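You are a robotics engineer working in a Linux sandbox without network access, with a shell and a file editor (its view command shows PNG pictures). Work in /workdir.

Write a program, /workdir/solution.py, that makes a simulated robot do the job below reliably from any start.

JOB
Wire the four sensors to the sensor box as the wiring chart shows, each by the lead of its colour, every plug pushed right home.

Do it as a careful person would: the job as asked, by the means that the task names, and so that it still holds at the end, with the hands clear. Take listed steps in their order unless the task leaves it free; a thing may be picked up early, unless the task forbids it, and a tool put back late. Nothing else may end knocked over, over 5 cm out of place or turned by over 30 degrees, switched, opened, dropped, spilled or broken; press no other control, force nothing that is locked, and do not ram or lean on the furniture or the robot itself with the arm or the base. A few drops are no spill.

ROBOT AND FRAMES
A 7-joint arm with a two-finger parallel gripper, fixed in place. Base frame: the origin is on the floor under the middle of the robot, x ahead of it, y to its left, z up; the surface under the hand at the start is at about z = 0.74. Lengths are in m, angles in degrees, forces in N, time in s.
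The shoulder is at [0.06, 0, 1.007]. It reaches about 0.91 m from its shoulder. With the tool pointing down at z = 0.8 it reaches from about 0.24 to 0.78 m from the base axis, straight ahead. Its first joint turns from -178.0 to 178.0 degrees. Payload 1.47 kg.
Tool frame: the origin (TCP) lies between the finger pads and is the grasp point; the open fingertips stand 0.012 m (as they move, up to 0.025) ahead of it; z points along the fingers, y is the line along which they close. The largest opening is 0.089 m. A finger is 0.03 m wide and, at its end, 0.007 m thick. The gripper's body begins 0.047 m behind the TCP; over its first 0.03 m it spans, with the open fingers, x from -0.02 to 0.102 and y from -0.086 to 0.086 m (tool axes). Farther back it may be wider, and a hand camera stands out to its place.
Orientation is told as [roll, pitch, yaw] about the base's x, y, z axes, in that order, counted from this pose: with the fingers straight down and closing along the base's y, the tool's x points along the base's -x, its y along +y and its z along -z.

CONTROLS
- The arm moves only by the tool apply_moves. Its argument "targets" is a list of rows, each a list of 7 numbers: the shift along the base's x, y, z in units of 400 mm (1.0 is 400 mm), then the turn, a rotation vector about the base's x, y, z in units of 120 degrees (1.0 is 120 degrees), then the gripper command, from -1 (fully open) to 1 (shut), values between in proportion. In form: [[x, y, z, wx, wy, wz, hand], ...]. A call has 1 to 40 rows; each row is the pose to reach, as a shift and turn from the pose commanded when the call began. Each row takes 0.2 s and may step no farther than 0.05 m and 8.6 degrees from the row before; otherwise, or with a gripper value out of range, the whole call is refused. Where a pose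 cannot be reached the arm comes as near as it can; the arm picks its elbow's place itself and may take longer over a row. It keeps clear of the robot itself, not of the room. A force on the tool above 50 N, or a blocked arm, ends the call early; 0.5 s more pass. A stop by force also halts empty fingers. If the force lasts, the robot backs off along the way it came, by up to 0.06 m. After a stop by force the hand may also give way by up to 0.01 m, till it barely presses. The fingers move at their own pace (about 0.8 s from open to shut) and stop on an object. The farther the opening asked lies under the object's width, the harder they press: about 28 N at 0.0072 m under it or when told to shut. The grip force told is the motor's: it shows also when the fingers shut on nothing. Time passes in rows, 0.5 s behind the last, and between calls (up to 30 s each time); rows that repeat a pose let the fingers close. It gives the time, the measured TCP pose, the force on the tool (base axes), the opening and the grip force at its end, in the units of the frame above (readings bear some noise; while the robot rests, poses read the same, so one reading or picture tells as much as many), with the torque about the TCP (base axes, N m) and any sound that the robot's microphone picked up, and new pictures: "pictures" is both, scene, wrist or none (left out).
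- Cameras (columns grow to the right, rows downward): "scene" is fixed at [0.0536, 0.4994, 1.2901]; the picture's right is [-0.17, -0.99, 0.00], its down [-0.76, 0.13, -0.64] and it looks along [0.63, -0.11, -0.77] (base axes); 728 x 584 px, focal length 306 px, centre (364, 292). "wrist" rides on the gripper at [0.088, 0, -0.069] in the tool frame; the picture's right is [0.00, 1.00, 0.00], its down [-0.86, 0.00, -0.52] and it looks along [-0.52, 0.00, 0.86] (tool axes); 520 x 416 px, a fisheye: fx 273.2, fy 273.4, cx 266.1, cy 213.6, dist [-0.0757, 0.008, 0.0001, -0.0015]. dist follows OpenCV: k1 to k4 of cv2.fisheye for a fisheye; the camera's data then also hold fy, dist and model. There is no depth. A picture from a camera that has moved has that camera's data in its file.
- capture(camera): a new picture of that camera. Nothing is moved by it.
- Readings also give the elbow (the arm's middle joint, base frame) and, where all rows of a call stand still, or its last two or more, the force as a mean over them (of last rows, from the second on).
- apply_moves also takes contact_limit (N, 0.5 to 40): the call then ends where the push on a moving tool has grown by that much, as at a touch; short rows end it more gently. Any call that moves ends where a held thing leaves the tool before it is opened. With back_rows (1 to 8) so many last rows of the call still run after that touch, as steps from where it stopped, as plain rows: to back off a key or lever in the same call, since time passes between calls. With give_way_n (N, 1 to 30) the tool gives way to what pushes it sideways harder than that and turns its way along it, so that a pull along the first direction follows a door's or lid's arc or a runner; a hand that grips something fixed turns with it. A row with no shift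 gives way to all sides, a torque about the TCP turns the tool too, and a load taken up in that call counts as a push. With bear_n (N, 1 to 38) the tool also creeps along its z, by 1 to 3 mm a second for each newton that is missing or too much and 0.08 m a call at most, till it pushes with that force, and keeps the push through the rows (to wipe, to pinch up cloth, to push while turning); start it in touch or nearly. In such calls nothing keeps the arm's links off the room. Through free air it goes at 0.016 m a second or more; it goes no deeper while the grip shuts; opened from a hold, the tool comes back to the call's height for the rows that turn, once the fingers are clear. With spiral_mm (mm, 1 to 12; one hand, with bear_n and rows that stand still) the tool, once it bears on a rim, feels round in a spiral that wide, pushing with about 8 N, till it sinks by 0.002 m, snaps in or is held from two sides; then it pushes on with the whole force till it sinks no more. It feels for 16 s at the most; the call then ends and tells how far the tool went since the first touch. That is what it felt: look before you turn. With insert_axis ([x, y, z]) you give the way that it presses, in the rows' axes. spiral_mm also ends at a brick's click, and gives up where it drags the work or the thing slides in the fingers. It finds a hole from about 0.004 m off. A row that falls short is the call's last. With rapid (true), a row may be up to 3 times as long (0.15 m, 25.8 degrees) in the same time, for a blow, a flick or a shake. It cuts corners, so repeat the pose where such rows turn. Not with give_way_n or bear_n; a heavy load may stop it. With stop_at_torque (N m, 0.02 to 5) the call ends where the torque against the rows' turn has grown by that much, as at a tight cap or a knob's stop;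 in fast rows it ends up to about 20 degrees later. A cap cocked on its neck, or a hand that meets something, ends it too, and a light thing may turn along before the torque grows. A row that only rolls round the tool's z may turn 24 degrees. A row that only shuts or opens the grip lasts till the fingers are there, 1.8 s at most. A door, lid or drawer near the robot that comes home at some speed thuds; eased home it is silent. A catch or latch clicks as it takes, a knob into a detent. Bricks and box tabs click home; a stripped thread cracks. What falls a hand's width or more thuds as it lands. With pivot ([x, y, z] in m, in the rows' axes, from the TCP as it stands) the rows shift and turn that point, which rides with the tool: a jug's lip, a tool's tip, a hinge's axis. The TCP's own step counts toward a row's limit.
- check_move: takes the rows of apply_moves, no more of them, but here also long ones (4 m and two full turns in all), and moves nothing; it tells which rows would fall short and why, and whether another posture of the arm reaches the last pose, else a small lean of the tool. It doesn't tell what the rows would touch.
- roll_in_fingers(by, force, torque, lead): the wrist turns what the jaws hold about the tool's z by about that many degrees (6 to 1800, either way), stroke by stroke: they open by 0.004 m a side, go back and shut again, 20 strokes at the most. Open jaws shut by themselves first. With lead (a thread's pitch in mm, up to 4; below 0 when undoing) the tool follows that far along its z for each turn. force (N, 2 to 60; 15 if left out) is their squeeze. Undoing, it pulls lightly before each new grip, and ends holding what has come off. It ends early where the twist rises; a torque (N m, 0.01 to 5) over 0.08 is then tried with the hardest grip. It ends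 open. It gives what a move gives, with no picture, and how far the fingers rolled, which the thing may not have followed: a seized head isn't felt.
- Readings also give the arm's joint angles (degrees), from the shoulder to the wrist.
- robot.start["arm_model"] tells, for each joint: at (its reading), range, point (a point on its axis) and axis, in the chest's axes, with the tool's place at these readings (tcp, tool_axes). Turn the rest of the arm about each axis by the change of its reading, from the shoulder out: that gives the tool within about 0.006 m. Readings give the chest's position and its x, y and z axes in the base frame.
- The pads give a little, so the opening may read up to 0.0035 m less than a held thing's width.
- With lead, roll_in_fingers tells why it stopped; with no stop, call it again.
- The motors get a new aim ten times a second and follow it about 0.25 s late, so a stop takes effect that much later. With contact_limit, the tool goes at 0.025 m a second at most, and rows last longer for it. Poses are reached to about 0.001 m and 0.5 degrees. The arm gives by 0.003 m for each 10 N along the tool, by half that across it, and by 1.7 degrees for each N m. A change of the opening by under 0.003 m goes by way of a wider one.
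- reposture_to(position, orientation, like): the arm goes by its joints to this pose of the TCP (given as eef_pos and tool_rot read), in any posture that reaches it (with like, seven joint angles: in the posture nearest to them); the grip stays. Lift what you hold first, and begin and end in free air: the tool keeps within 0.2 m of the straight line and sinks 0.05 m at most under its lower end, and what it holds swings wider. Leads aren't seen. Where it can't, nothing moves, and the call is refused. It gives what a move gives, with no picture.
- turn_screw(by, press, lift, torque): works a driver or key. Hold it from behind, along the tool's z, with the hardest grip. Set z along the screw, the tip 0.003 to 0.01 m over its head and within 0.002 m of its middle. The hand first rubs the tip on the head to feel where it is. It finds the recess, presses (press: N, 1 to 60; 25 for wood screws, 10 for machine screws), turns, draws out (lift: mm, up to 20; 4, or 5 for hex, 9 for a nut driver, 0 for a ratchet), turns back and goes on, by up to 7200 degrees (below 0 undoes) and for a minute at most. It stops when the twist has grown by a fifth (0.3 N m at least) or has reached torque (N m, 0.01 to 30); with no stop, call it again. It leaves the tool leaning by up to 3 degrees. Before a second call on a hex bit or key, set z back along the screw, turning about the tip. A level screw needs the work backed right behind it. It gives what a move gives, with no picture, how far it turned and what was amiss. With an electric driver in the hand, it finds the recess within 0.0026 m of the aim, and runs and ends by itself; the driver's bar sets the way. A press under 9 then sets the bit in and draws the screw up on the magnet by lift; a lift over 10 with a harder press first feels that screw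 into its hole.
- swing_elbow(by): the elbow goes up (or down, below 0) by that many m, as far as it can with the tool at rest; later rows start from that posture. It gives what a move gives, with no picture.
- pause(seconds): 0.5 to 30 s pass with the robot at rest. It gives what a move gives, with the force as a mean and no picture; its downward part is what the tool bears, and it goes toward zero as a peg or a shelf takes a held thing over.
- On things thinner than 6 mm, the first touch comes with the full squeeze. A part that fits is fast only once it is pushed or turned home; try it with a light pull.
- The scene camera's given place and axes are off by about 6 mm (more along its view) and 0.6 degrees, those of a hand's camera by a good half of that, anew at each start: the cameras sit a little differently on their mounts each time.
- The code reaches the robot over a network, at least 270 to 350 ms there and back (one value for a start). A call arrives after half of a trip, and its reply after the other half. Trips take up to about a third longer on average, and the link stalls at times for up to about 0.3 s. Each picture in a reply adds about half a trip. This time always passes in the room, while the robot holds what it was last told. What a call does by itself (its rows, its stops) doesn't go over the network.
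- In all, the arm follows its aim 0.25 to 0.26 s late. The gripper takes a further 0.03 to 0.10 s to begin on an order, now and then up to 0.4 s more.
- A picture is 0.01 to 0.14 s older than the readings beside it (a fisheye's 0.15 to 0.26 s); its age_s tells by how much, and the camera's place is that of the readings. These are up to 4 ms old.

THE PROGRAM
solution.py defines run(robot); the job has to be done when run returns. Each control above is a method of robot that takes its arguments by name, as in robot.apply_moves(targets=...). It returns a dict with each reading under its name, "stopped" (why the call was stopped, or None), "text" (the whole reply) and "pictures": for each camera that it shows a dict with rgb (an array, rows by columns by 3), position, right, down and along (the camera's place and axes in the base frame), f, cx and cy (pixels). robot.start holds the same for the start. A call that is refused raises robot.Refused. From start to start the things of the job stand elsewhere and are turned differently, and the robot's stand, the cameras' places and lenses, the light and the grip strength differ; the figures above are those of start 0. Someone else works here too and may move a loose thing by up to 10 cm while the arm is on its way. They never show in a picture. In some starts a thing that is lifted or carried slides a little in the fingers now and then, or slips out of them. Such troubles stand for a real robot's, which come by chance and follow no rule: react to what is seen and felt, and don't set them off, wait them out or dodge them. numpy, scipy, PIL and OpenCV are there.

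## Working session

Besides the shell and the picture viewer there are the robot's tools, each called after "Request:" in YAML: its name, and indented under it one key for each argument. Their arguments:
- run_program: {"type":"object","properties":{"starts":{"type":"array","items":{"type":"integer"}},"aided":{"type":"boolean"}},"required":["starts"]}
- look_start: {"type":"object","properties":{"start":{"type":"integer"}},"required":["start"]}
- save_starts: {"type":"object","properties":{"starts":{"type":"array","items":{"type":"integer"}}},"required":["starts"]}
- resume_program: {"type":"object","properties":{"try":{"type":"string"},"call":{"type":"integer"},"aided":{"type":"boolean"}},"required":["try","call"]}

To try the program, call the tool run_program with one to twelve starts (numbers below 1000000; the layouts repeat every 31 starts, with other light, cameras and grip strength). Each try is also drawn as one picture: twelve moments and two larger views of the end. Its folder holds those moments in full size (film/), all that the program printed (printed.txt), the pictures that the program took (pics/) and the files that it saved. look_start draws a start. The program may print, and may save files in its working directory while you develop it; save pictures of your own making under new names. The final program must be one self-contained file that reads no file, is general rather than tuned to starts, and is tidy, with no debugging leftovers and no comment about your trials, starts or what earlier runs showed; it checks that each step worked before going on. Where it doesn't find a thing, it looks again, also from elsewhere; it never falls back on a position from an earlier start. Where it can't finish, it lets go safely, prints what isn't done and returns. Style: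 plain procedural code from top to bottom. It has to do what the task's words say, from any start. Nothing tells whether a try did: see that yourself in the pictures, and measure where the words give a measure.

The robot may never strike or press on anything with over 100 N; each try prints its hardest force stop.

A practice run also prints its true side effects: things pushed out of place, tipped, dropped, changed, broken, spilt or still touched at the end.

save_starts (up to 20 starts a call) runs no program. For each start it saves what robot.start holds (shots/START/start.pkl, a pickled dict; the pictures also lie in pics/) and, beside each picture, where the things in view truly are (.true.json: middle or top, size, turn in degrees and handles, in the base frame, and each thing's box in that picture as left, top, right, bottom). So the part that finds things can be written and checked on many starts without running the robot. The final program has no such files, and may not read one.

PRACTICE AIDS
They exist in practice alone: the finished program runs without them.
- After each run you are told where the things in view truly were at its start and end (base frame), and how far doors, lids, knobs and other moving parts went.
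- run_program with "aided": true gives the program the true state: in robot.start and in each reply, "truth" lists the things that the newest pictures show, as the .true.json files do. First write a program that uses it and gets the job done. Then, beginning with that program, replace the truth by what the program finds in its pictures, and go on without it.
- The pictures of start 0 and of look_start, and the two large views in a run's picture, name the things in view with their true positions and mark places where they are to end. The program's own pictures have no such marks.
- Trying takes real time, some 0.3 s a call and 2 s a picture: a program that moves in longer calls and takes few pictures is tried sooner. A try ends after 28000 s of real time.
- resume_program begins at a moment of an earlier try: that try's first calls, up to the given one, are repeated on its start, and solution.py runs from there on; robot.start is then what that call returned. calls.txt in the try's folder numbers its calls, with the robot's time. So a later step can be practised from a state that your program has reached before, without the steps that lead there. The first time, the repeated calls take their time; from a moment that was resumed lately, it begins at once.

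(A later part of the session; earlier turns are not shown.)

View /workdir/v/ends.png

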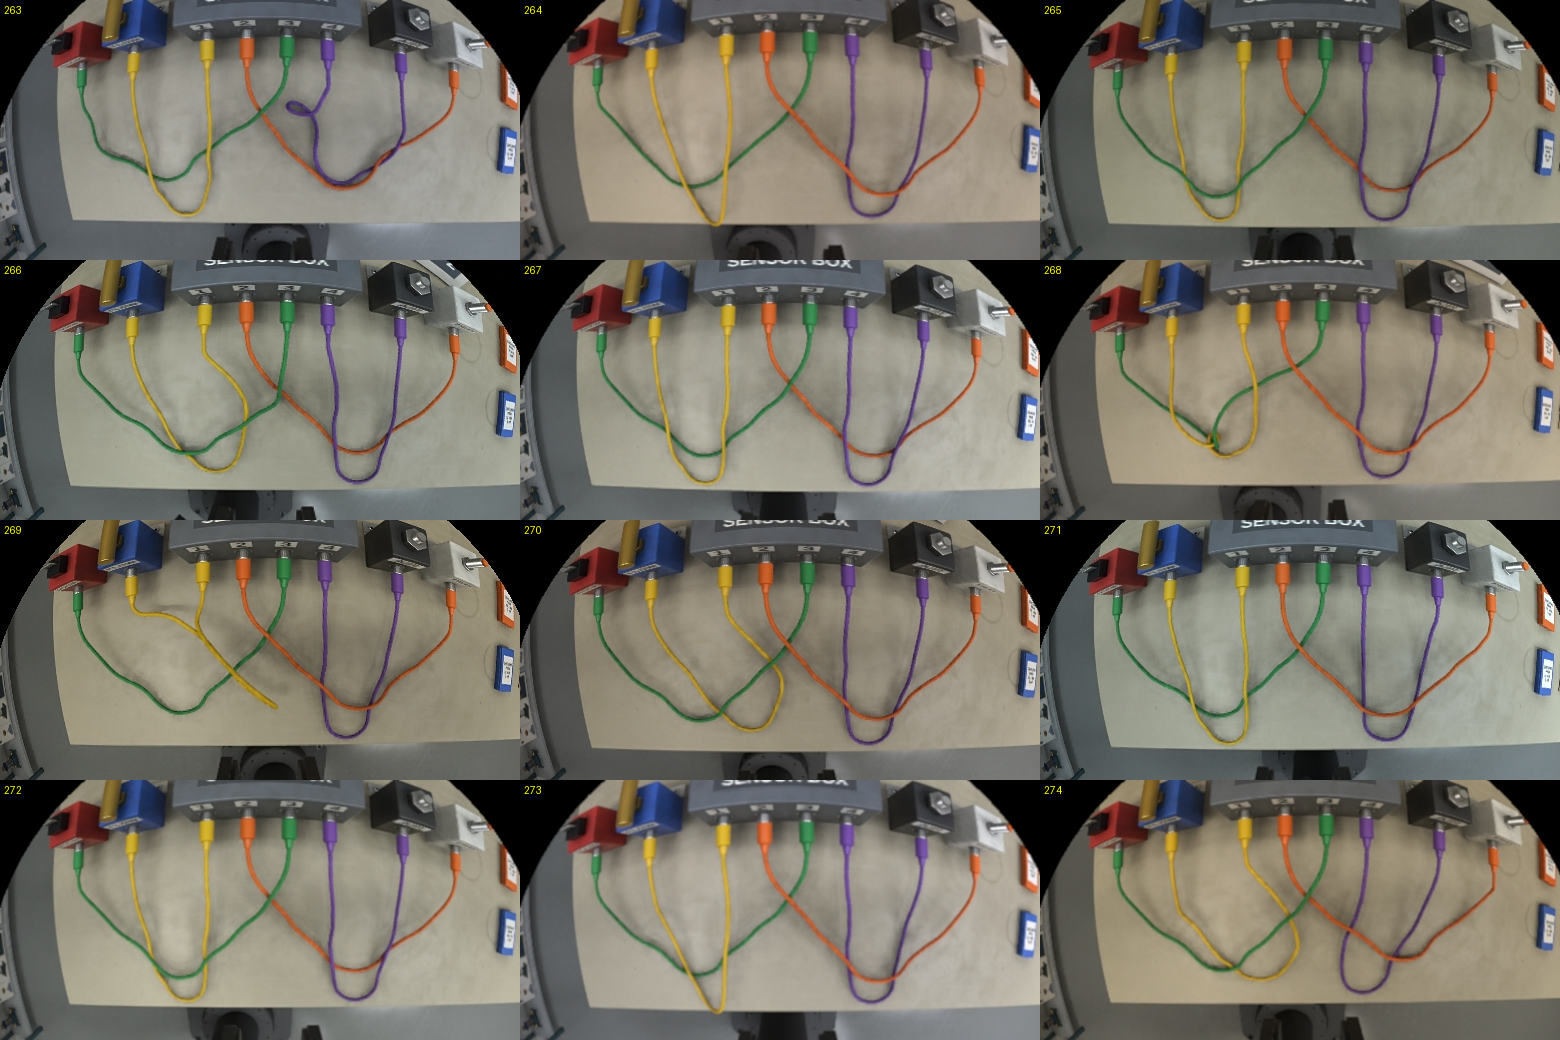

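Request:
run_program:
  starts: [275,276,277,278,279,280,281,285,286,291,293,283]
  aided: false

```text
start 275: the program ran to its end; ended at 1080 s after 346 calls; force stops 0; side effects: none; picture: runs/050_start275/film.png
truly, at the start (base frame, m): green lead middle [0.669, 0.252, 0.743]; green plug middle [0.548, 0.288, 0.747], turned -114.0 degrees; green plug middle [0.565, 0.33, 0.747], turned 68.0 degrees; yellow lead middle [0.602, 0.153, 0.743]; yellow plug middle [0.483, 0.201, 0.747], turned 62.0 degrees; yellow plug middle [0.508, 0.24, 0.747], turned 58.0 degrees; purple lead middle [0.212, 0.488, 0.743]; purple plug middle [0.304, 0.4, 0.747], turned 57.0 degrees; purple plug middle [0.33, 0.438, 0.747], turned 76.0 degrees; orange lead middle [0.381, 0.475, 0.743]; orange plug middle [0.402, 0.349, 0.747], turned 22.0 degrees; orange plug middle [0.445, 0.365, 0.747], turned 21.0 degrees
truly, at the end (base frame, m): green lead middle [0.362, 0.431, 0.766]; green plug middle [0.349, 0.596, 0.78], turned 120.0 degrees; green plug middle [0.53, 0.415, 0.78], turned 134.0 degrees; yellow lead middle [0.347, 0.423, 0.76]; yellow plug middle [0.409, 0.536, 0.78], turned -42.0 degrees; yellow plug middle [0.47, 0.474, 0.78], turned -136.0 degrees; purple lead middle [0.508, 0.263, 0.761]; purple plug middle [0.621, 0.324, 0.78], turned 127.0 degrees; purple plug middle [0.559, 0.385, 0.78], turned 135.0 degrees; orange lead middle [0.516, 0.279, 0.759]; orange plug middle [0.681, 0.264, 0.78], turned -68.0 degrees; orange plug middle [0.5, 0.444, 0.78], turned 161.0 degrees; blue case middle [0.75, 0.078, 0.748], turned -42.0 degrees; orange case middle [0.834, 0.163, 0.748], turned -49.0 degrees
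truly, parts that move: brown mailer left inner wall turns from 90 (shut) to 0 (open) degrees: -0 at the start, -0 to -0 on the way, -0 at the end; brown mailer left wall top turns from 90 (shut) to 0 (open) degrees: -0 at the start, -0 to -0 on the way, -0 at the end
All four sensors are wired to the box.

start 276: the program ran to its end; ended at 1348 s after 457 calls; force stops 0; side effects: none; picture: runs/050_start276/film.png
truly, at the start (base frame, m): green lead middle [0.521, 0.252, 0.743]; green plug middle [0.424, 0.336, 0.747], turned -144.0 degrees; green plug middle [0.46, 0.364, 0.747], turned 40.0 degrees; yellow lead middle [0.508, 0.177, 0.743]; yellow plug middle [0.399, 0.244, 0.747], turned 52.0 degrees; yellow plug middle [0.43, 0.278, 0.747], turned 49.0 degrees; purple lead middle [0.176, 0.57, 0.743]; purple plug middle [0.249, 0.464, 0.747], turned -136.0 degrees; purple plug middle [0.281, 0.496, 0.747], turned -136.0 degrees; orange lead middle [0.212, 0.432, 0.743]; orange plug middle [0.322, 0.367, 0.747], turned 72.0 degrees; orange plug middle [0.338, 0.41, 0.747], turned 71.0 degrees
truly, at the end (base frame, m): green lead middle [0.292, 0.441, 0.762]; green plug middle [0.278, 0.596, 0.781], turned 136.0 degrees; green plug middle [0.459, 0.415, 0.781], turned -58.0 degrees; yellow lead middle [0.283, 0.42, 0.756]; yellow plug middle [0.338, 0.536, 0.78], turned -74.0 degrees; yellow plug middle [0.399, 0.475, 0.781], turned 142.0 degrees; purple lead middle [0.419, 0.314, 0.764]; purple plug middle [0.55, 0.324, 0.78], turned 74.0 degrees; purple plug middle [0.488, 0.385, 0.778], turned 155.0 degrees; orange lead middle [0.437, 0.288, 0.764]; orange plug middle [0.61, 0.263, 0.78], turned 123.0 degrees; orange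 plug middle [0.429, 0.444, 0.78], turned 135.0 degrees; blue case middle [0.679, 0.078, 0.748], turned -42.0 degrees; orange case middle [0.764, 0.163, 0.748], turned -49.0 degrees
truly, parts that move: brown mailer left inner wall turns from 90 (shut) to 0 (open) degrees: -0 at the start, -0 to -0 on the way, -0 at the end; brown mailer left outer wall turns from 90 (shut) to 0 (open) degrees: -0 at the start, -0 to -0 on the way, -0 at the end; brown mailer left wall top turns from 90 (shut) to 0 (open) degrees: -0 at the start, -0 to -0 on the way, -0 at the end
All four sensors are wired to the box.

start 277: the program ran to its end; ended at 1099 s after 404 calls; force stops 0; side effects: none; picture: runs/050_start277/film.png
truly, at the start (base frame, m): green lead middle [0.601, 0.151, 0.745]; green plug middle [0.512, 0.244, 0.748], turned 22.0 degrees; green plug middle [0.553, 0.271, 0.747], turned 33.0 degrees; yellow lead middle [0.532, 0.232, 0.743]; yellow plug middle [0.406, 0.256, 0.747], turned 70.0 degrees; yellow plug middle [0.423, 0.299, 0.747], turned 70.0 degrees; purple lead middle [0.21, 0.394, 0.743]; purple plug middle [0.303, 0.307, 0.747], turned 60.0 degrees; purple plug middle [0.329, 0.345, 0.747], turned -125.0 degrees; orange lead middle [0.284, 0.444, 0.743]; orange plug middle [0.395, 0.379, 0.747], turned 73.0 degrees; orange plug middle [0.41, 0.423, 0.747], turned 72.0 degrees
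truly, at the end (base frame, m): green lead middle [0.329, 0.394, 0.76]; green plug middle [0.313, 0.56, 0.78], turned -48.0 degrees; green plug middle [0.494, 0.38, 0.78], turned 138.0 degrees; yellow lead middle [0.314, 0.386, 0.76]; yellow plug middle [0.373, 0.501, 0.78], turned 138.0 degrees; yellow plug middle [0.435, 0.439, 0.78], turned 137.0 degrees; purple lead middle [0.467, 0.232, 0.762]; purple plug middle [0.585, 0.288, 0.781], turned 63.0 degrees; purple plug middle [0.524, 0.35, 0.781], turned -37.0 degrees; orange lead middle [0.476, 0.249, 0.761]; orange plug middle [0.645, 0.228, 0.78], turned -98.0 degrees; orange plug middle [0.465, 0.409, 0.78], turned -31.0 degrees; blue case middle [0.714, 0.042, 0.748], turned -42.0 degrees; orange case middle [0.799, 0.127, 0.748], turned -49.0 degrees
truly, parts that move: brown mailer left inner wall turns from 90 (shut) to 0 (open) degrees: -0 at the start, -0 to -0 on the way, -0 at the end; brown mailer left outer wall turns from 90 (shut) to 0 (open) degrees: -0 at the start, -0 to -0 on the way, -0 at the end; brown mailer left wall top turns from 90 (shut) to 0 (open) degrees: -0 at the start, -0 to -0 on the way, -0 at the end
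All four sensors are wired to the box.

start 278: the program ran to its end; ended at 929 s after 303 calls; force stops 0; side effects: none; picture: runs/050_start278/film.png
truly, at the start (base frame, m): green lead middle [0.584, 0.231, 0.743]; green plug middle [0.492, 0.32, 0.747], turned -145.0 degrees; green plug middle [0.529, 0.347, 0.747], turned 37.0 degrees; yellow lead middle [0.486, 0.248, 0.743]; yellow plug middle [0.378, 0.318, 0.747], turned -151.0 degrees; yellow plug middle [0.41, 0.351, 0.747], turned 50.0 degrees; purple lead middle [0.179, 0.541, 0.743]; purple plug middle [0.247, 0.433, 0.747], turned 43.0 degrees; purple plug middle [0.281, 0.463, 0.747], turned -163.0 degrees; orange lead middle [0.354, 0.566, 0.743]; orange plug middle [0.397, 0.45, 0.747], turned 23.0 degrees; orange plug middle [0.439, 0.467, 0.747], turned 22.0 degrees; blue case middle [0.714, 0.113, 0.748], turned -42.0 degrees; brown mailer left inner wall middle [0.798, 0.052, 0.741], turned to -0.0 degrees (shut 90.0, open 0.0); brown mailer left front ear middle [0.795, -0.052, 0.741], turned to -0.0 degrees (shut 90.0, open 0.0); brown mailer left wall top middle [0.82, 0.03, 0.741], turned to -0.0 degrees (shut 90.0, open 0.0)
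truly, at the end (base frame, m): green lead middle [0.328, 0.466, 0.764]; green plug middle [0.313, 0.631, 0.78], turned 177.0 degrees; green plug middle [0.494, 0.45, 0.781], turned -82.0 degrees; yellow lead middle [0.33, 0.444, 0.76]; yellow plug middle [0.373, 0.571, 0.78], turned 162.0 degrees; yellow plug middle [0.435, 0.509, 0.78], turned 138.0 degrees; purple lead middle [0.468, 0.301, 0.76]; purple plug middle [0.585, 0.359, 0.78], turned 139.0 degrees; purple plug middle [0.524, 0.421, 0.78], turned -50.0 degrees; orange lead middle [0.483, 0.312, 0.76]; orange plug middle [0.645, 0.299, 0.78], turned -65.0 degrees; orange plug middle [0.465, 0.48, 0.78], turned 136.0 degrees; blue case middle [0.714, 0.113, 0.748], turned -42.0 degrees; orange case middle [0.799, 0.198, 0.748], turned -49.0 degrees
truly, parts that move: brown mailer left inner wall turns from 90 (shut) to 0 (open) degrees: -0 at the start, -0 to -0 on the way, -0 at the end; brown mailer left front ear turns from 90 (shut) to 0 (open) degrees: -0 at the start, -0 to -0 on the way, -0 at the end; brown mailer left wall top turns from 90 (shut) to 0 (open) degrees: -0 at the start, -0 to -0 on the way, -0 at the end
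All four sensors are wired to the box.

start 279: the program ran to its end; ended at 951 s after 288 calls; force stops 0; side effects: none; picture: runs/050_start279/film.png
truly, at the start (base frame, m): green lead middle [0.638, 0.274, 0.743]; green plug middle [0.515, 0.307, 0.747], turned -114.0 degrees; green plug middle [0.532, 0.349, 0.747], turned 65.0 degrees; yellow lead middle [0.503, 0.276, 0.743]; yellow plug middle [0.416, 0.348, 0.747], turned -121.0 degrees; yellow plug middle [0.438, 0.389, 0.747], turned 63.0 degrees; purple lead middle [0.193, 0.463, 0.743]; purple plug middle [0.295, 0.386, 0.747], turned -116.0 degrees; purple plug middle [0.315, 0.427, 0.747], turned -116.0 degrees; orange lead middle [0.324, 0.586, 0.743]; orange plug middle [0.383, 0.473, 0.747], turned -152.0 degrees; orange plug middle [0.421, 0.5, 0.747], turned -145.0 degrees
truly, at the end (base frame, m): green lead middle [0.329, 0.465, 0.759]; green plug middle [0.313, 0.631, 0.78], turned 102.0 degrees; green plug middle [0.494, 0.45, 0.78], turned -28.0 degrees; yellow lead middle [0.301, 0.482, 0.76]; yellow plug middle [0.373, 0.571, 0.78], turned 136.0 degrees; yellow plug middle [0.435, 0.51, 0.78], turned -43.0 degrees; purple lead middle [0.47, 0.299, 0.762]; purple plug middle [0.585, 0.359, 0.78], turned -44.0 degrees; purple plug middle [0.524, 0.42, 0.779], turned 150.0 degrees; orange lead middle [0.48, 0.315, 0.761]; orange plug middle [0.646, 0.299, 0.78], turned -58.0 degrees; orange plug middle [0.465, 0.48, 0.781], turned 127.0 degrees; blue case middle [0.714, 0.113, 0.748], turned -42.0 degrees; orange case middle [0.799, 0.198, 0.748], turned -49.0 degrees
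truly, parts that move: brown mailer left inner wall turns from 90 (shut) to 0 (open) degrees: -0 at the start, -0 to -0 on the way, -0 at the end; brown mailer left outer wall turns from 90 (shut) to 0 (open) degrees: -0 at the start, -0 to -0 on the way, -0 at the end; brown mailer left wall top turns from 90 (shut) to 0 (open) degrees: -0 at the start, -0 to -0 on the way, -0 at the end
All four sensors are wired to the box.

start 280: the program ran to its end; ended at 809 s after 241 calls; force stops 0; side effects: none; picture: runs/050_start280/film.png
truly, at the start (base frame, m): green lead middle [0.654, 0.123, 0.744]; green plug middle [0.602, 0.238, 0.747], turned -163.0 degrees; green plug middle [0.635, 0.25, 0.747], turned -164.0 degrees; yellow lead middle [0.578, 0.131, 0.745]; yellow plug middle [0.472, 0.199, 0.747], turned -132.0 degrees; yellow plug middle [0.499, 0.234, 0.747], turned -135.0 degrees; purple lead middle [0.307, 0.457, 0.743]; purple plug middle [0.346, 0.335, 0.747], turned 29.0 degrees; purple plug middle [0.387, 0.357, 0.747], turned -154.0 degrees; orange lead middle [0.485, 0.406, 0.743]; orange plug middle [0.551, 0.296, 0.747], turned 44.0 degrees; orange plug middle [0.586, 0.326, 0.747], turned 42.0 degrees
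truly, at the end (base frame, m): green lead middle [0.436, 0.357, 0.765]; green plug middle [0.419, 0.525, 0.78], turned -47.0 degrees; green plug middle [0.6, 0.344, 0.78], turned -47.0 degrees; yellow lead middle [0.424, 0.347, 0.759]; yellow plug middle [0.479, 0.465, 0.78], turned 136.0 degrees; yellow plug middle [0.541, 0.404, 0.78], turned 136.0 degrees; purple lead middle [0.572, 0.198, 0.76]; purple plug middle [0.691, 0.253, 0.78], turned -44.0 degrees; purple plug middle [0.63, 0.315, 0.78], turned 130.0 degrees; orange lead middle [0.586, 0.209, 0.759]; orange plug middle [0.752, 0.193, 0.78], turned -56.0 degrees; orange plug middle [0.571, 0.374, 0.78], turned 128.0 degrees; blue case middle [0.82, 0.007, 0.748], turned -42.0 degrees; orange case middle [0.905, 0.092, 0.748], turned -49.0 degrees
truly, parts that move: brown mailer left inner wall turns from 90 (shut) to 0 (open) degrees: -0 at the start, -0 to -0 on the way, -0 at the end; brown mailer left wall top turns from 90 (shut) to 0 (open) degrees: -0 at the start, -0 to -0 on the way, -0 at the end
All four sensors are wired to the box.

start 281: the program ran to its end; ended at 802 s after 253 calls; force stops 0; side effects: none; picture: runs/050_start281/film.png
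truly, at the start (base frame, m): green lead middle [0.701, 0.224, 0.743]; green plug middle [0.582, 0.247, 0.747], turned -100.0 degrees; green plug middle [0.589, 0.292, 0.747], turned 82.0 degrees; yellow lead middle [0.56, 0.181, 0.743]; yellow plug middle [0.442, 0.231, 0.747], turned 61.0 degrees; yellow plug middle [0.467, 0.269, 0.747], turned 57.0 degrees; purple lead middle [0.305, 0.43, 0.743]; purple plug middle [0.377, 0.325, 0.747], turned 46.0 degrees; purple plug middle [0.41, 0.357, 0.747], turned 47.0 degrees; orange lead middle [0.426, 0.467, 0.743]; orange plug middle [0.489, 0.356, 0.747], turned 42.0 degrees; orange plug middle [0.525, 0.385, 0.747], turned 41.0 degrees
truly, at the end (base frame, m): green lead middle [0.397, 0.397, 0.765]; green plug middle [0.384, 0.561, 0.781], turned 143.0 degrees; green plug middle [0.565, 0.38, 0.78], turned 139.0 degrees; yellow lead middle [0.387, 0.383, 0.76]; yellow plug middle [0.444, 0.5, 0.78], turned 172.0 degrees; yellow plug middle [0.506, 0.439, 0.78], turned 146.0 degrees; purple lead middle [0.537, 0.233, 0.761]; purple plug middle [0.656, 0.288, 0.78], turned 12.0 degrees; purple plug middle [0.595, 0.35, 0.78], turned 124.0 degrees; orange lead middle [0.551, 0.245, 0.759]; orange plug middle [0.716, 0.228, 0.78], turned 140.0 degrees; orange plug middle [0.535, 0.409, 0.78], turned 134.0 degrees; blue case middle [0.785, 0.042, 0.748], turned -42.0 degrees; orange case middle [0.87, 0.127, 0.748], turned -49.0 degrees
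truly, parts that move: brown mailer left inner wall turns from 90 (shut) to 0 (open) degrees: -0 at the start, -0 to -0 on the way, -0 at the end; brown mailer left wall top turns from 90 (shut) to 0 (open) degrees: -0 at the start, -0 to -0 on the way, -0 at the end
All four sensors are wired to the box.

start 285: the program ran to its end; ended at 1466 s after 583 calls; force stops 0; side effects: none; picture: runs/050_start285/film.png
truly, at the start (base frame, m): green lead middle [0.602, 0.065, 0.745]; green plug middle [0.53, 0.171, 0.748], turned -141.0 degrees; green plug middle [0.573, 0.189, 0.747], turned -157.0 degrees; yellow lead middle [0.537, 0.102, 0.743]; yellow plug middle [0.423, 0.154, 0.747], turned 52.0 degrees; yellow plug middle [0.447, 0.195, 0.747], turned 153.0 degrees; purple lead middle [0.215, 0.372, 0.743]; purple plug middle [0.276, 0.259, 0.747], turned 40.0 degrees; purple plug middle [0.312, 0.288, 0.747], turned -149.0 degrees; orange lead middle [0.354, 0.441, 0.743]; orange plug middle [0.401, 0.331, 0.747], turned 20.0 degrees; orange plug middle [0.445, 0.346, 0.747], turned 20.0 degrees
truly, at the end (base frame, m): green lead middle [0.396, 0.31, 0.762]; green plug middle [0.349, 0.454, 0.78], turned -40.0 degrees; green plug middle [0.529, 0.274, 0.778], turned 116.0 degrees; yellow lead middle [0.349, 0.28, 0.757]; yellow plug middle [0.409, 0.394, 0.781], turned -144.0 degrees; yellow plug middle [0.469, 0.333, 0.778], turned 109.0 degrees; purple lead middle [0.512, 0.118, 0.763]; purple plug middle [0.621, 0.182, 0.78], turned 103.0 degrees; purple plug middle [0.559, 0.244, 0.78], turned -45.0 degrees; orange lead middle [0.521, 0.132, 0.767]; orange plug middle [0.681, 0.122, 0.78], turned -40.0 degrees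; orange plug middle [0.5, 0.302, 0.778], turned 154.0 degrees; blue case middle [0.75, -0.064, 0.748], turned -42.0 degrees; orange case middle [0.834, 0.021, 0.748], turned -49.0 degrees
truly, parts that move: brown mailer left inner wall turns from 90 (shut) to 0 (open) degrees: -0 at the start, -0 to -0 on the way, -0 at the end; brown mailer left wall top turns from 90 (shut) to 0 (open) degrees: -0 at the start, -0 to -0 on the way, -0 at the end
All four sensors are wired to the box.

start 286: the program ran to its end; ended at 1534 s after 585 calls; force stops 0; side effects: none; picture: runs/050_start286/film.png
truly, at the start (base frame, m): green lead middle [0.557, 0.169, 0.743]; green plug middle [0.457, 0.25, 0.747], turned -142.0 degrees; green plug middle [0.492, 0.28, 0.747], turned 42.0 degrees; yellow lead middle [0.433, 0.091, 0.743]; yellow plug middle [0.366, 0.201, 0.747], turned 21.0 degrees; yellow plug middle [0.41, 0.217, 0.747], turned 21.0 degrees; purple lead middle [0.22, 0.351, 0.743]; purple plug middle [0.289, 0.244, 0.747], turned 43.0 degrees; purple plug middle [0.323, 0.275, 0.747], turned -165.0 degrees; orange lead middle [0.216, 0.44, 0.743]; orange plug middle [0.309, 0.352, 0.747], turned 57.0 degrees; orange plug middle [0.334, 0.39, 0.747], turned 60.0 degrees
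truly, at the end (base frame, m): green lead middle [0.293, 0.358, 0.766]; green plug middle [0.278, 0.525, 0.781], turned -56.0 degrees; green plug middle [0.458, 0.344, 0.782], turned 156.0 degrees; yellow lead middle [0.283, 0.346, 0.76]; yellow plug middle [0.338, 0.465, 0.781], turned -55.0 degrees; yellow plug middle [0.399, 0.404, 0.78], turned -51.0 degrees; purple lead middle [0.428, 0.205, 0.769]; purple plug middle [0.55, 0.253, 0.78], turned 106.0 degrees; purple plug middle [0.489, 0.315, 0.78], turned -19.0 degrees; orange lead middle [0.439, 0.211, 0.767]; orange plug middle [0.609, 0.193, 0.779], turned -64.0 degrees; orange plug middle [0.429, 0.373, 0.78], turned -173.0 degrees; blue case middle [0.679, 0.007, 0.748], turned -42.0 degrees; orange case middle [0.764, 0.092, 0.748], turned -49.0 degrees
truly, parts that move: brown mailer left inner wall turns from 90 (shut) to 0 (open) degrees: -0 at the start, -0 to -0 on the way, -0 at the end; brown mailer left wall top turns from 90 (shut) to 0 (open) degrees: -0 at the start, -0 to -0 on the way, -0 at the end
All four sensors are wired to the box.

start 291: the program ran to its end; ended at 1115 s after 394 calls; force stops 0; side effects: none; picture: runs/050_start291/film.png
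truly, at the start (base frame, m): green lead middle [0.636, 0.116, 0.743]; green plug middle [0.562, 0.221, 0.747], turned -158.0 degrees; green plug middle [0.603, 0.241, 0.747], turned 27.0 degrees; yellow lead middle [0.616, 0.015, 0.743]; yellow plug middle [0.527, 0.108, 0.747], turned 38.0 degrees; yellow plug middle [0.566, 0.133, 0.747], turned 35.0 degrees; purple lead middle [0.311, 0.49, 0.743]; purple plug middle [0.384, 0.385, 0.747], turned -136.0 degrees; purple plug middle [0.416, 0.417, 0.747], turned -136.0 degrees; orange lead middle [0.359, 0.337, 0.743]; orange plug middle [0.459, 0.257, 0.747], turned 64.0 degrees; orange plug middle [0.481, 0.297, 0.747], turned 62.0 degrees
truly, at the end (base frame, m): green lead middle [0.397, 0.326, 0.759]; green plug middle [0.384, 0.49, 0.78], turned -67.0 degrees; green plug middle [0.565, 0.309, 0.778], turned 108.0 degrees; yellow lead middle [0.387, 0.312, 0.761]; yellow plug middle [0.444, 0.43, 0.78], turned -42.0 degrees; yellow plug middle [0.506, 0.368, 0.78], turned 139.0 degrees; purple lead middle [0.533, 0.209, 0.803]; purple plug middle [0.656, 0.218, 0.78], turned 109.0 degrees; purple plug middle [0.594, 0.279, 0.78], turned -38.0 degrees; orange lead middle [0.543, 0.197, 0.773]; orange plug middle [0.715, 0.158, 0.779], turned -139.0 degrees; orange plug middle [0.535, 0.339, 0.78], turned 137.0 degrees; blue case middle [0.785, -0.028, 0.748], turned -42.0 degrees; orange case middle [0.87, 0.057, 0.748], turned -49.0 degrees
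truly, parts that move: brown mailer left inner wall turns from 90 (shut) to 0 (open) degrees: -0 at the start, -0 to -0 on the way, -0 at the end; brown mailer left wall top turns from 90 (shut) to 0 (open) degrees: -0 at the start, -0 to -0 on the way, -0 at the end
All four sensors are wired to the box.

start 293: the program ran to its end; ended at 891 s after 286 calls; force stops 0; side effects: none; picture: runs/050_start293/film.png
truly, at the start (base frame, m): green lead middle [0.583, 0.2, 0.747]; green plug middle [0.497, 0.293, 0.747], turned 46.0 degrees; green plug middle [0.54, 0.312, 0.748], turned -16.0 degrees; yellow lead middle [0.516, 0.169, 0.743]; yellow plug middle [0.4, 0.225, 0.747], turned 60.0 degrees; yellow plug middle [0.424, 0.255, 0.747], turned 57.0 degrees; purple lead middle [0.301, 0.408, 0.743]; purple plug middle [0.412, 0.344, 0.747], turned 72.0 degrees; purple plug middle [0.428, 0.387, 0.747], turned 73.0 degrees; orange lead middle [0.184, 0.527, 0.743]; orange plug middle [0.292, 0.459, 0.747], turned 71.0 degrees; orange plug middle [0.309, 0.502, 0.747], turned 69.0 degrees
truly, at the end (base frame, m): green lead middle [0.307, 0.445, 0.764]; green plug middle [0.278, 0.596, 0.78], turned -38.0 degrees; green plug middle [0.459, 0.415, 0.78], turned 136.0 degrees; yellow lead middle [0.282, 0.417, 0.761]; yellow plug middle [0.338, 0.536, 0.78], turned -45.0 degrees; yellow plug middle [0.399, 0.474, 0.781], turned -60.0 degrees; purple lead middle [0.436, 0.264, 0.76]; purple plug middle [0.55, 0.324, 0.78], turned 16.0 degrees; purple plug middle [0.489, 0.385, 0.78], turned -46.0 degrees; orange lead middle [0.439, 0.284, 0.762]; orange plug middle [0.609, 0.264, 0.781], turned 70.0 degrees; orange plug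 middle [0.429, 0.445, 0.78], turned -2.0 degrees; blue case middle [0.679, 0.078, 0.748], turned -42.0 degrees; orange case middle [0.764, 0.163, 0.748], turned -49.0 degrees
truly, parts that move: brown mailer left inner wall turns from 90 (shut) to 0 (open) degrees: -0 at the start, -0 to -0 on the way, -0 at the end; brown mailer left outer wall turns from 90 (shut) to 0 (open) degrees: -0 at the start, -0 to -0 on the way, -0 at the end; brown mailer left wall top turns from 90 (shut) to 0 (open) degrees: -0 at the start, -0 to -0 on the way, -0 at the end
All four sensors are wired to the box.

start 283: the program ran to its end; ended at 876 s after 270 calls; force stops 0; side effects: none; picture: runs/050_start283/film.png
truly, at the start (base frame, m): green lead middle [0.657, 0.194, 0.743]; green plug middle [0.554, 0.27, 0.747], turned -140.0 degrees; green plug middle [0.587, 0.302, 0.747], turned 45.0 degrees; yellow lead middle [0.521, 0.159, 0.743]; yellow plug middle [0.44, 0.258, 0.747], turned 35.0 degrees; yellow plug middle [0.481, 0.28, 0.747], turned 30.0 degrees; purple lead middle [0.241, 0.423, 0.743]; purple plug middle [0.343, 0.345, 0.747], turned -117.0 degrees; purple plug middle [0.364, 0.386, 0.747], turned -117.0 degrees; orange lead middle [0.366, 0.526, 0.743]; orange plug middle [0.432, 0.417, 0.747], turned 44.0 degrees; orange plug middle [0.467, 0.447, 0.747], turned 42.0 degrees
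truly, at the end (base frame, m): green lead middle [0.364, 0.43, 0.76]; green plug middle [0.349, 0.596, 0.78], turned 120.0 degrees; green plug middle [0.529, 0.415, 0.78], turned -69.0 degrees; yellow lead middle [0.35, 0.42, 0.762]; yellow plug middle [0.408, 0.536, 0.78], turned 140.0 degrees; yellow plug middle [0.47, 0.474, 0.781], turned 150.0 degrees; purple lead middle [0.502, 0.268, 0.76]; purple plug middle [0.621, 0.324, 0.78], turned -17.0 degrees; purple plug middle [0.559, 0.385, 0.78], turned 137.0 degrees; orange lead middle [0.515, 0.279, 0.76]; orange plug middle [0.681, 0.264, 0.78], turned -102.0 degrees; orange plug middle [0.5, 0.444, 0.78], turned 136.0 degrees; blue case middle [0.75, 0.078, 0.748], turned -42.0 degrees; orange case middle [0.834, 0.163, 0.748], turned -49.0 degrees
truly, parts that move: brown mailer left inner wall turns from 90 (shut) to 0 (open) degrees: -0 at the start, -0 to -0 on the way, -0 at the end; brown mailer left wall top turns from 90 (shut) to 0 (open) degrees: -0 at the start, -0 to -0 on the way, -0 at the end
All four sensors are wired to the box.
```

```bash
cd /workdir && cmp solution.py final_049.py && echo same && python -c "import ast;ast.parse(open('solution.py').read());print('parses')" && wc -l solution.py && grep -nE "open\(|truth|pickle|imwrite|np\.save|np\.load" solution.py; cat depth2.py; ls -d */ | head -50; ls tries 2>/dev/null | tail -30
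```

```text
same
parses
1733 solution.py
import numpy as np
def report(D):
    want=[{0,4},{1,2},{5,6},{3,7}]; places=np.array([0,85,172,214,256,298,385,470])
    for s,(c,p) in D.items():
        r=(np.array(p)-c); d=r.sum(1)/2**.5*1000-82.7; a=(r[:,0]-r[:,1])/2**.5*1000+649.3
        k=np.abs(a[:,None]-places).argmin(1)
        print(s,'sockets right:',all(set(k[2*i:2*i+2])==w for i,w in enumerate(want)),'off centre max',np.abs(a-places[k]).max().round(1),'depth',np.round(d,1)+0)
if __name__=='__main__': report({
263:((.679,.148),[(.278,.667),(.458,.486),(.337,.607),(.4,.545),(.55,.394),(.489,.456),(.61,.335),(.429,.515)]),
264:((.785,.042),[(.384,.56),(.565,.38),(.444,.5),(.506,.439),(.656,.288),(.595,.35),(.716,.228),(.535,.409)]),
265:((.679,.078),[(.278,.596),(.459,.415),(.338,.536),(.399,.474),(.55,.324),(.488,.385),(.61,.264),(.429,.445)]),
266:((.714,-.028),[(.313,.49),(.494,.309),(.373,.43),(.434,.369),(.585,.218),(.524,.279),(.646,.157),(.465,.338)]),
267:((.643,.042),[(.243,.561),(.423,.38),(.303,.501),(.364,.439),(.515,.288),(.453,.35),(.575,.228),(.394,.409)]),
268:((.82,.007),[(.419,.525),(.599,.345),(.541,.404),(.479,.465),(.691,.253),(.63,.315),(.751,.193),(.57,.374)]),
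269:((.679,.148),[(.278,.666),(.459,.486),(.399,.545),(.338,.606),(.55,.395),(.489,.456),(.61,.335),(.429,.515)]),
270:((.75,.078),[(.349,.596),(.529,.415),(.408,.536),(.47,.474),(.621,.324),(.559,.385),(.681,.264),(.5,.445)]),
271:((.608,.078),[(.207,.596),(.388,.415),(.267,.536),(.329,.474),(.418,.385),(.479,.324),(.359,.445),(.539,.264)]),
272:((.75,.007),[(.349,.525),(.529,.344),(.409,.465),(.47,.404),(.621,.253),(.559,.315),(.681,.193),(.5,.374)]),
273:((.643,.042),[(.242,.561),(.424,.379),(.303,.501),(.364,.439),(.515,.288),(.453,.35),(.575,.228),(.394,.409)]),
274:((.714,.042),[(.313,.561),(.494,.38),(.373,.5),(.435,.439),(.585,.289),(.524,.35),(.645,.228),(.465,.409)]),
})
pics/
runs/
shots/
src/
src_012/
src_014/
src_015/
src_016/
src_017/
src_018/
src_019/
src_020/
src_022/
src_024/
src_030/
src_037/
src_038/
src_044/
src_045/
src_049/
start0/
v/
```

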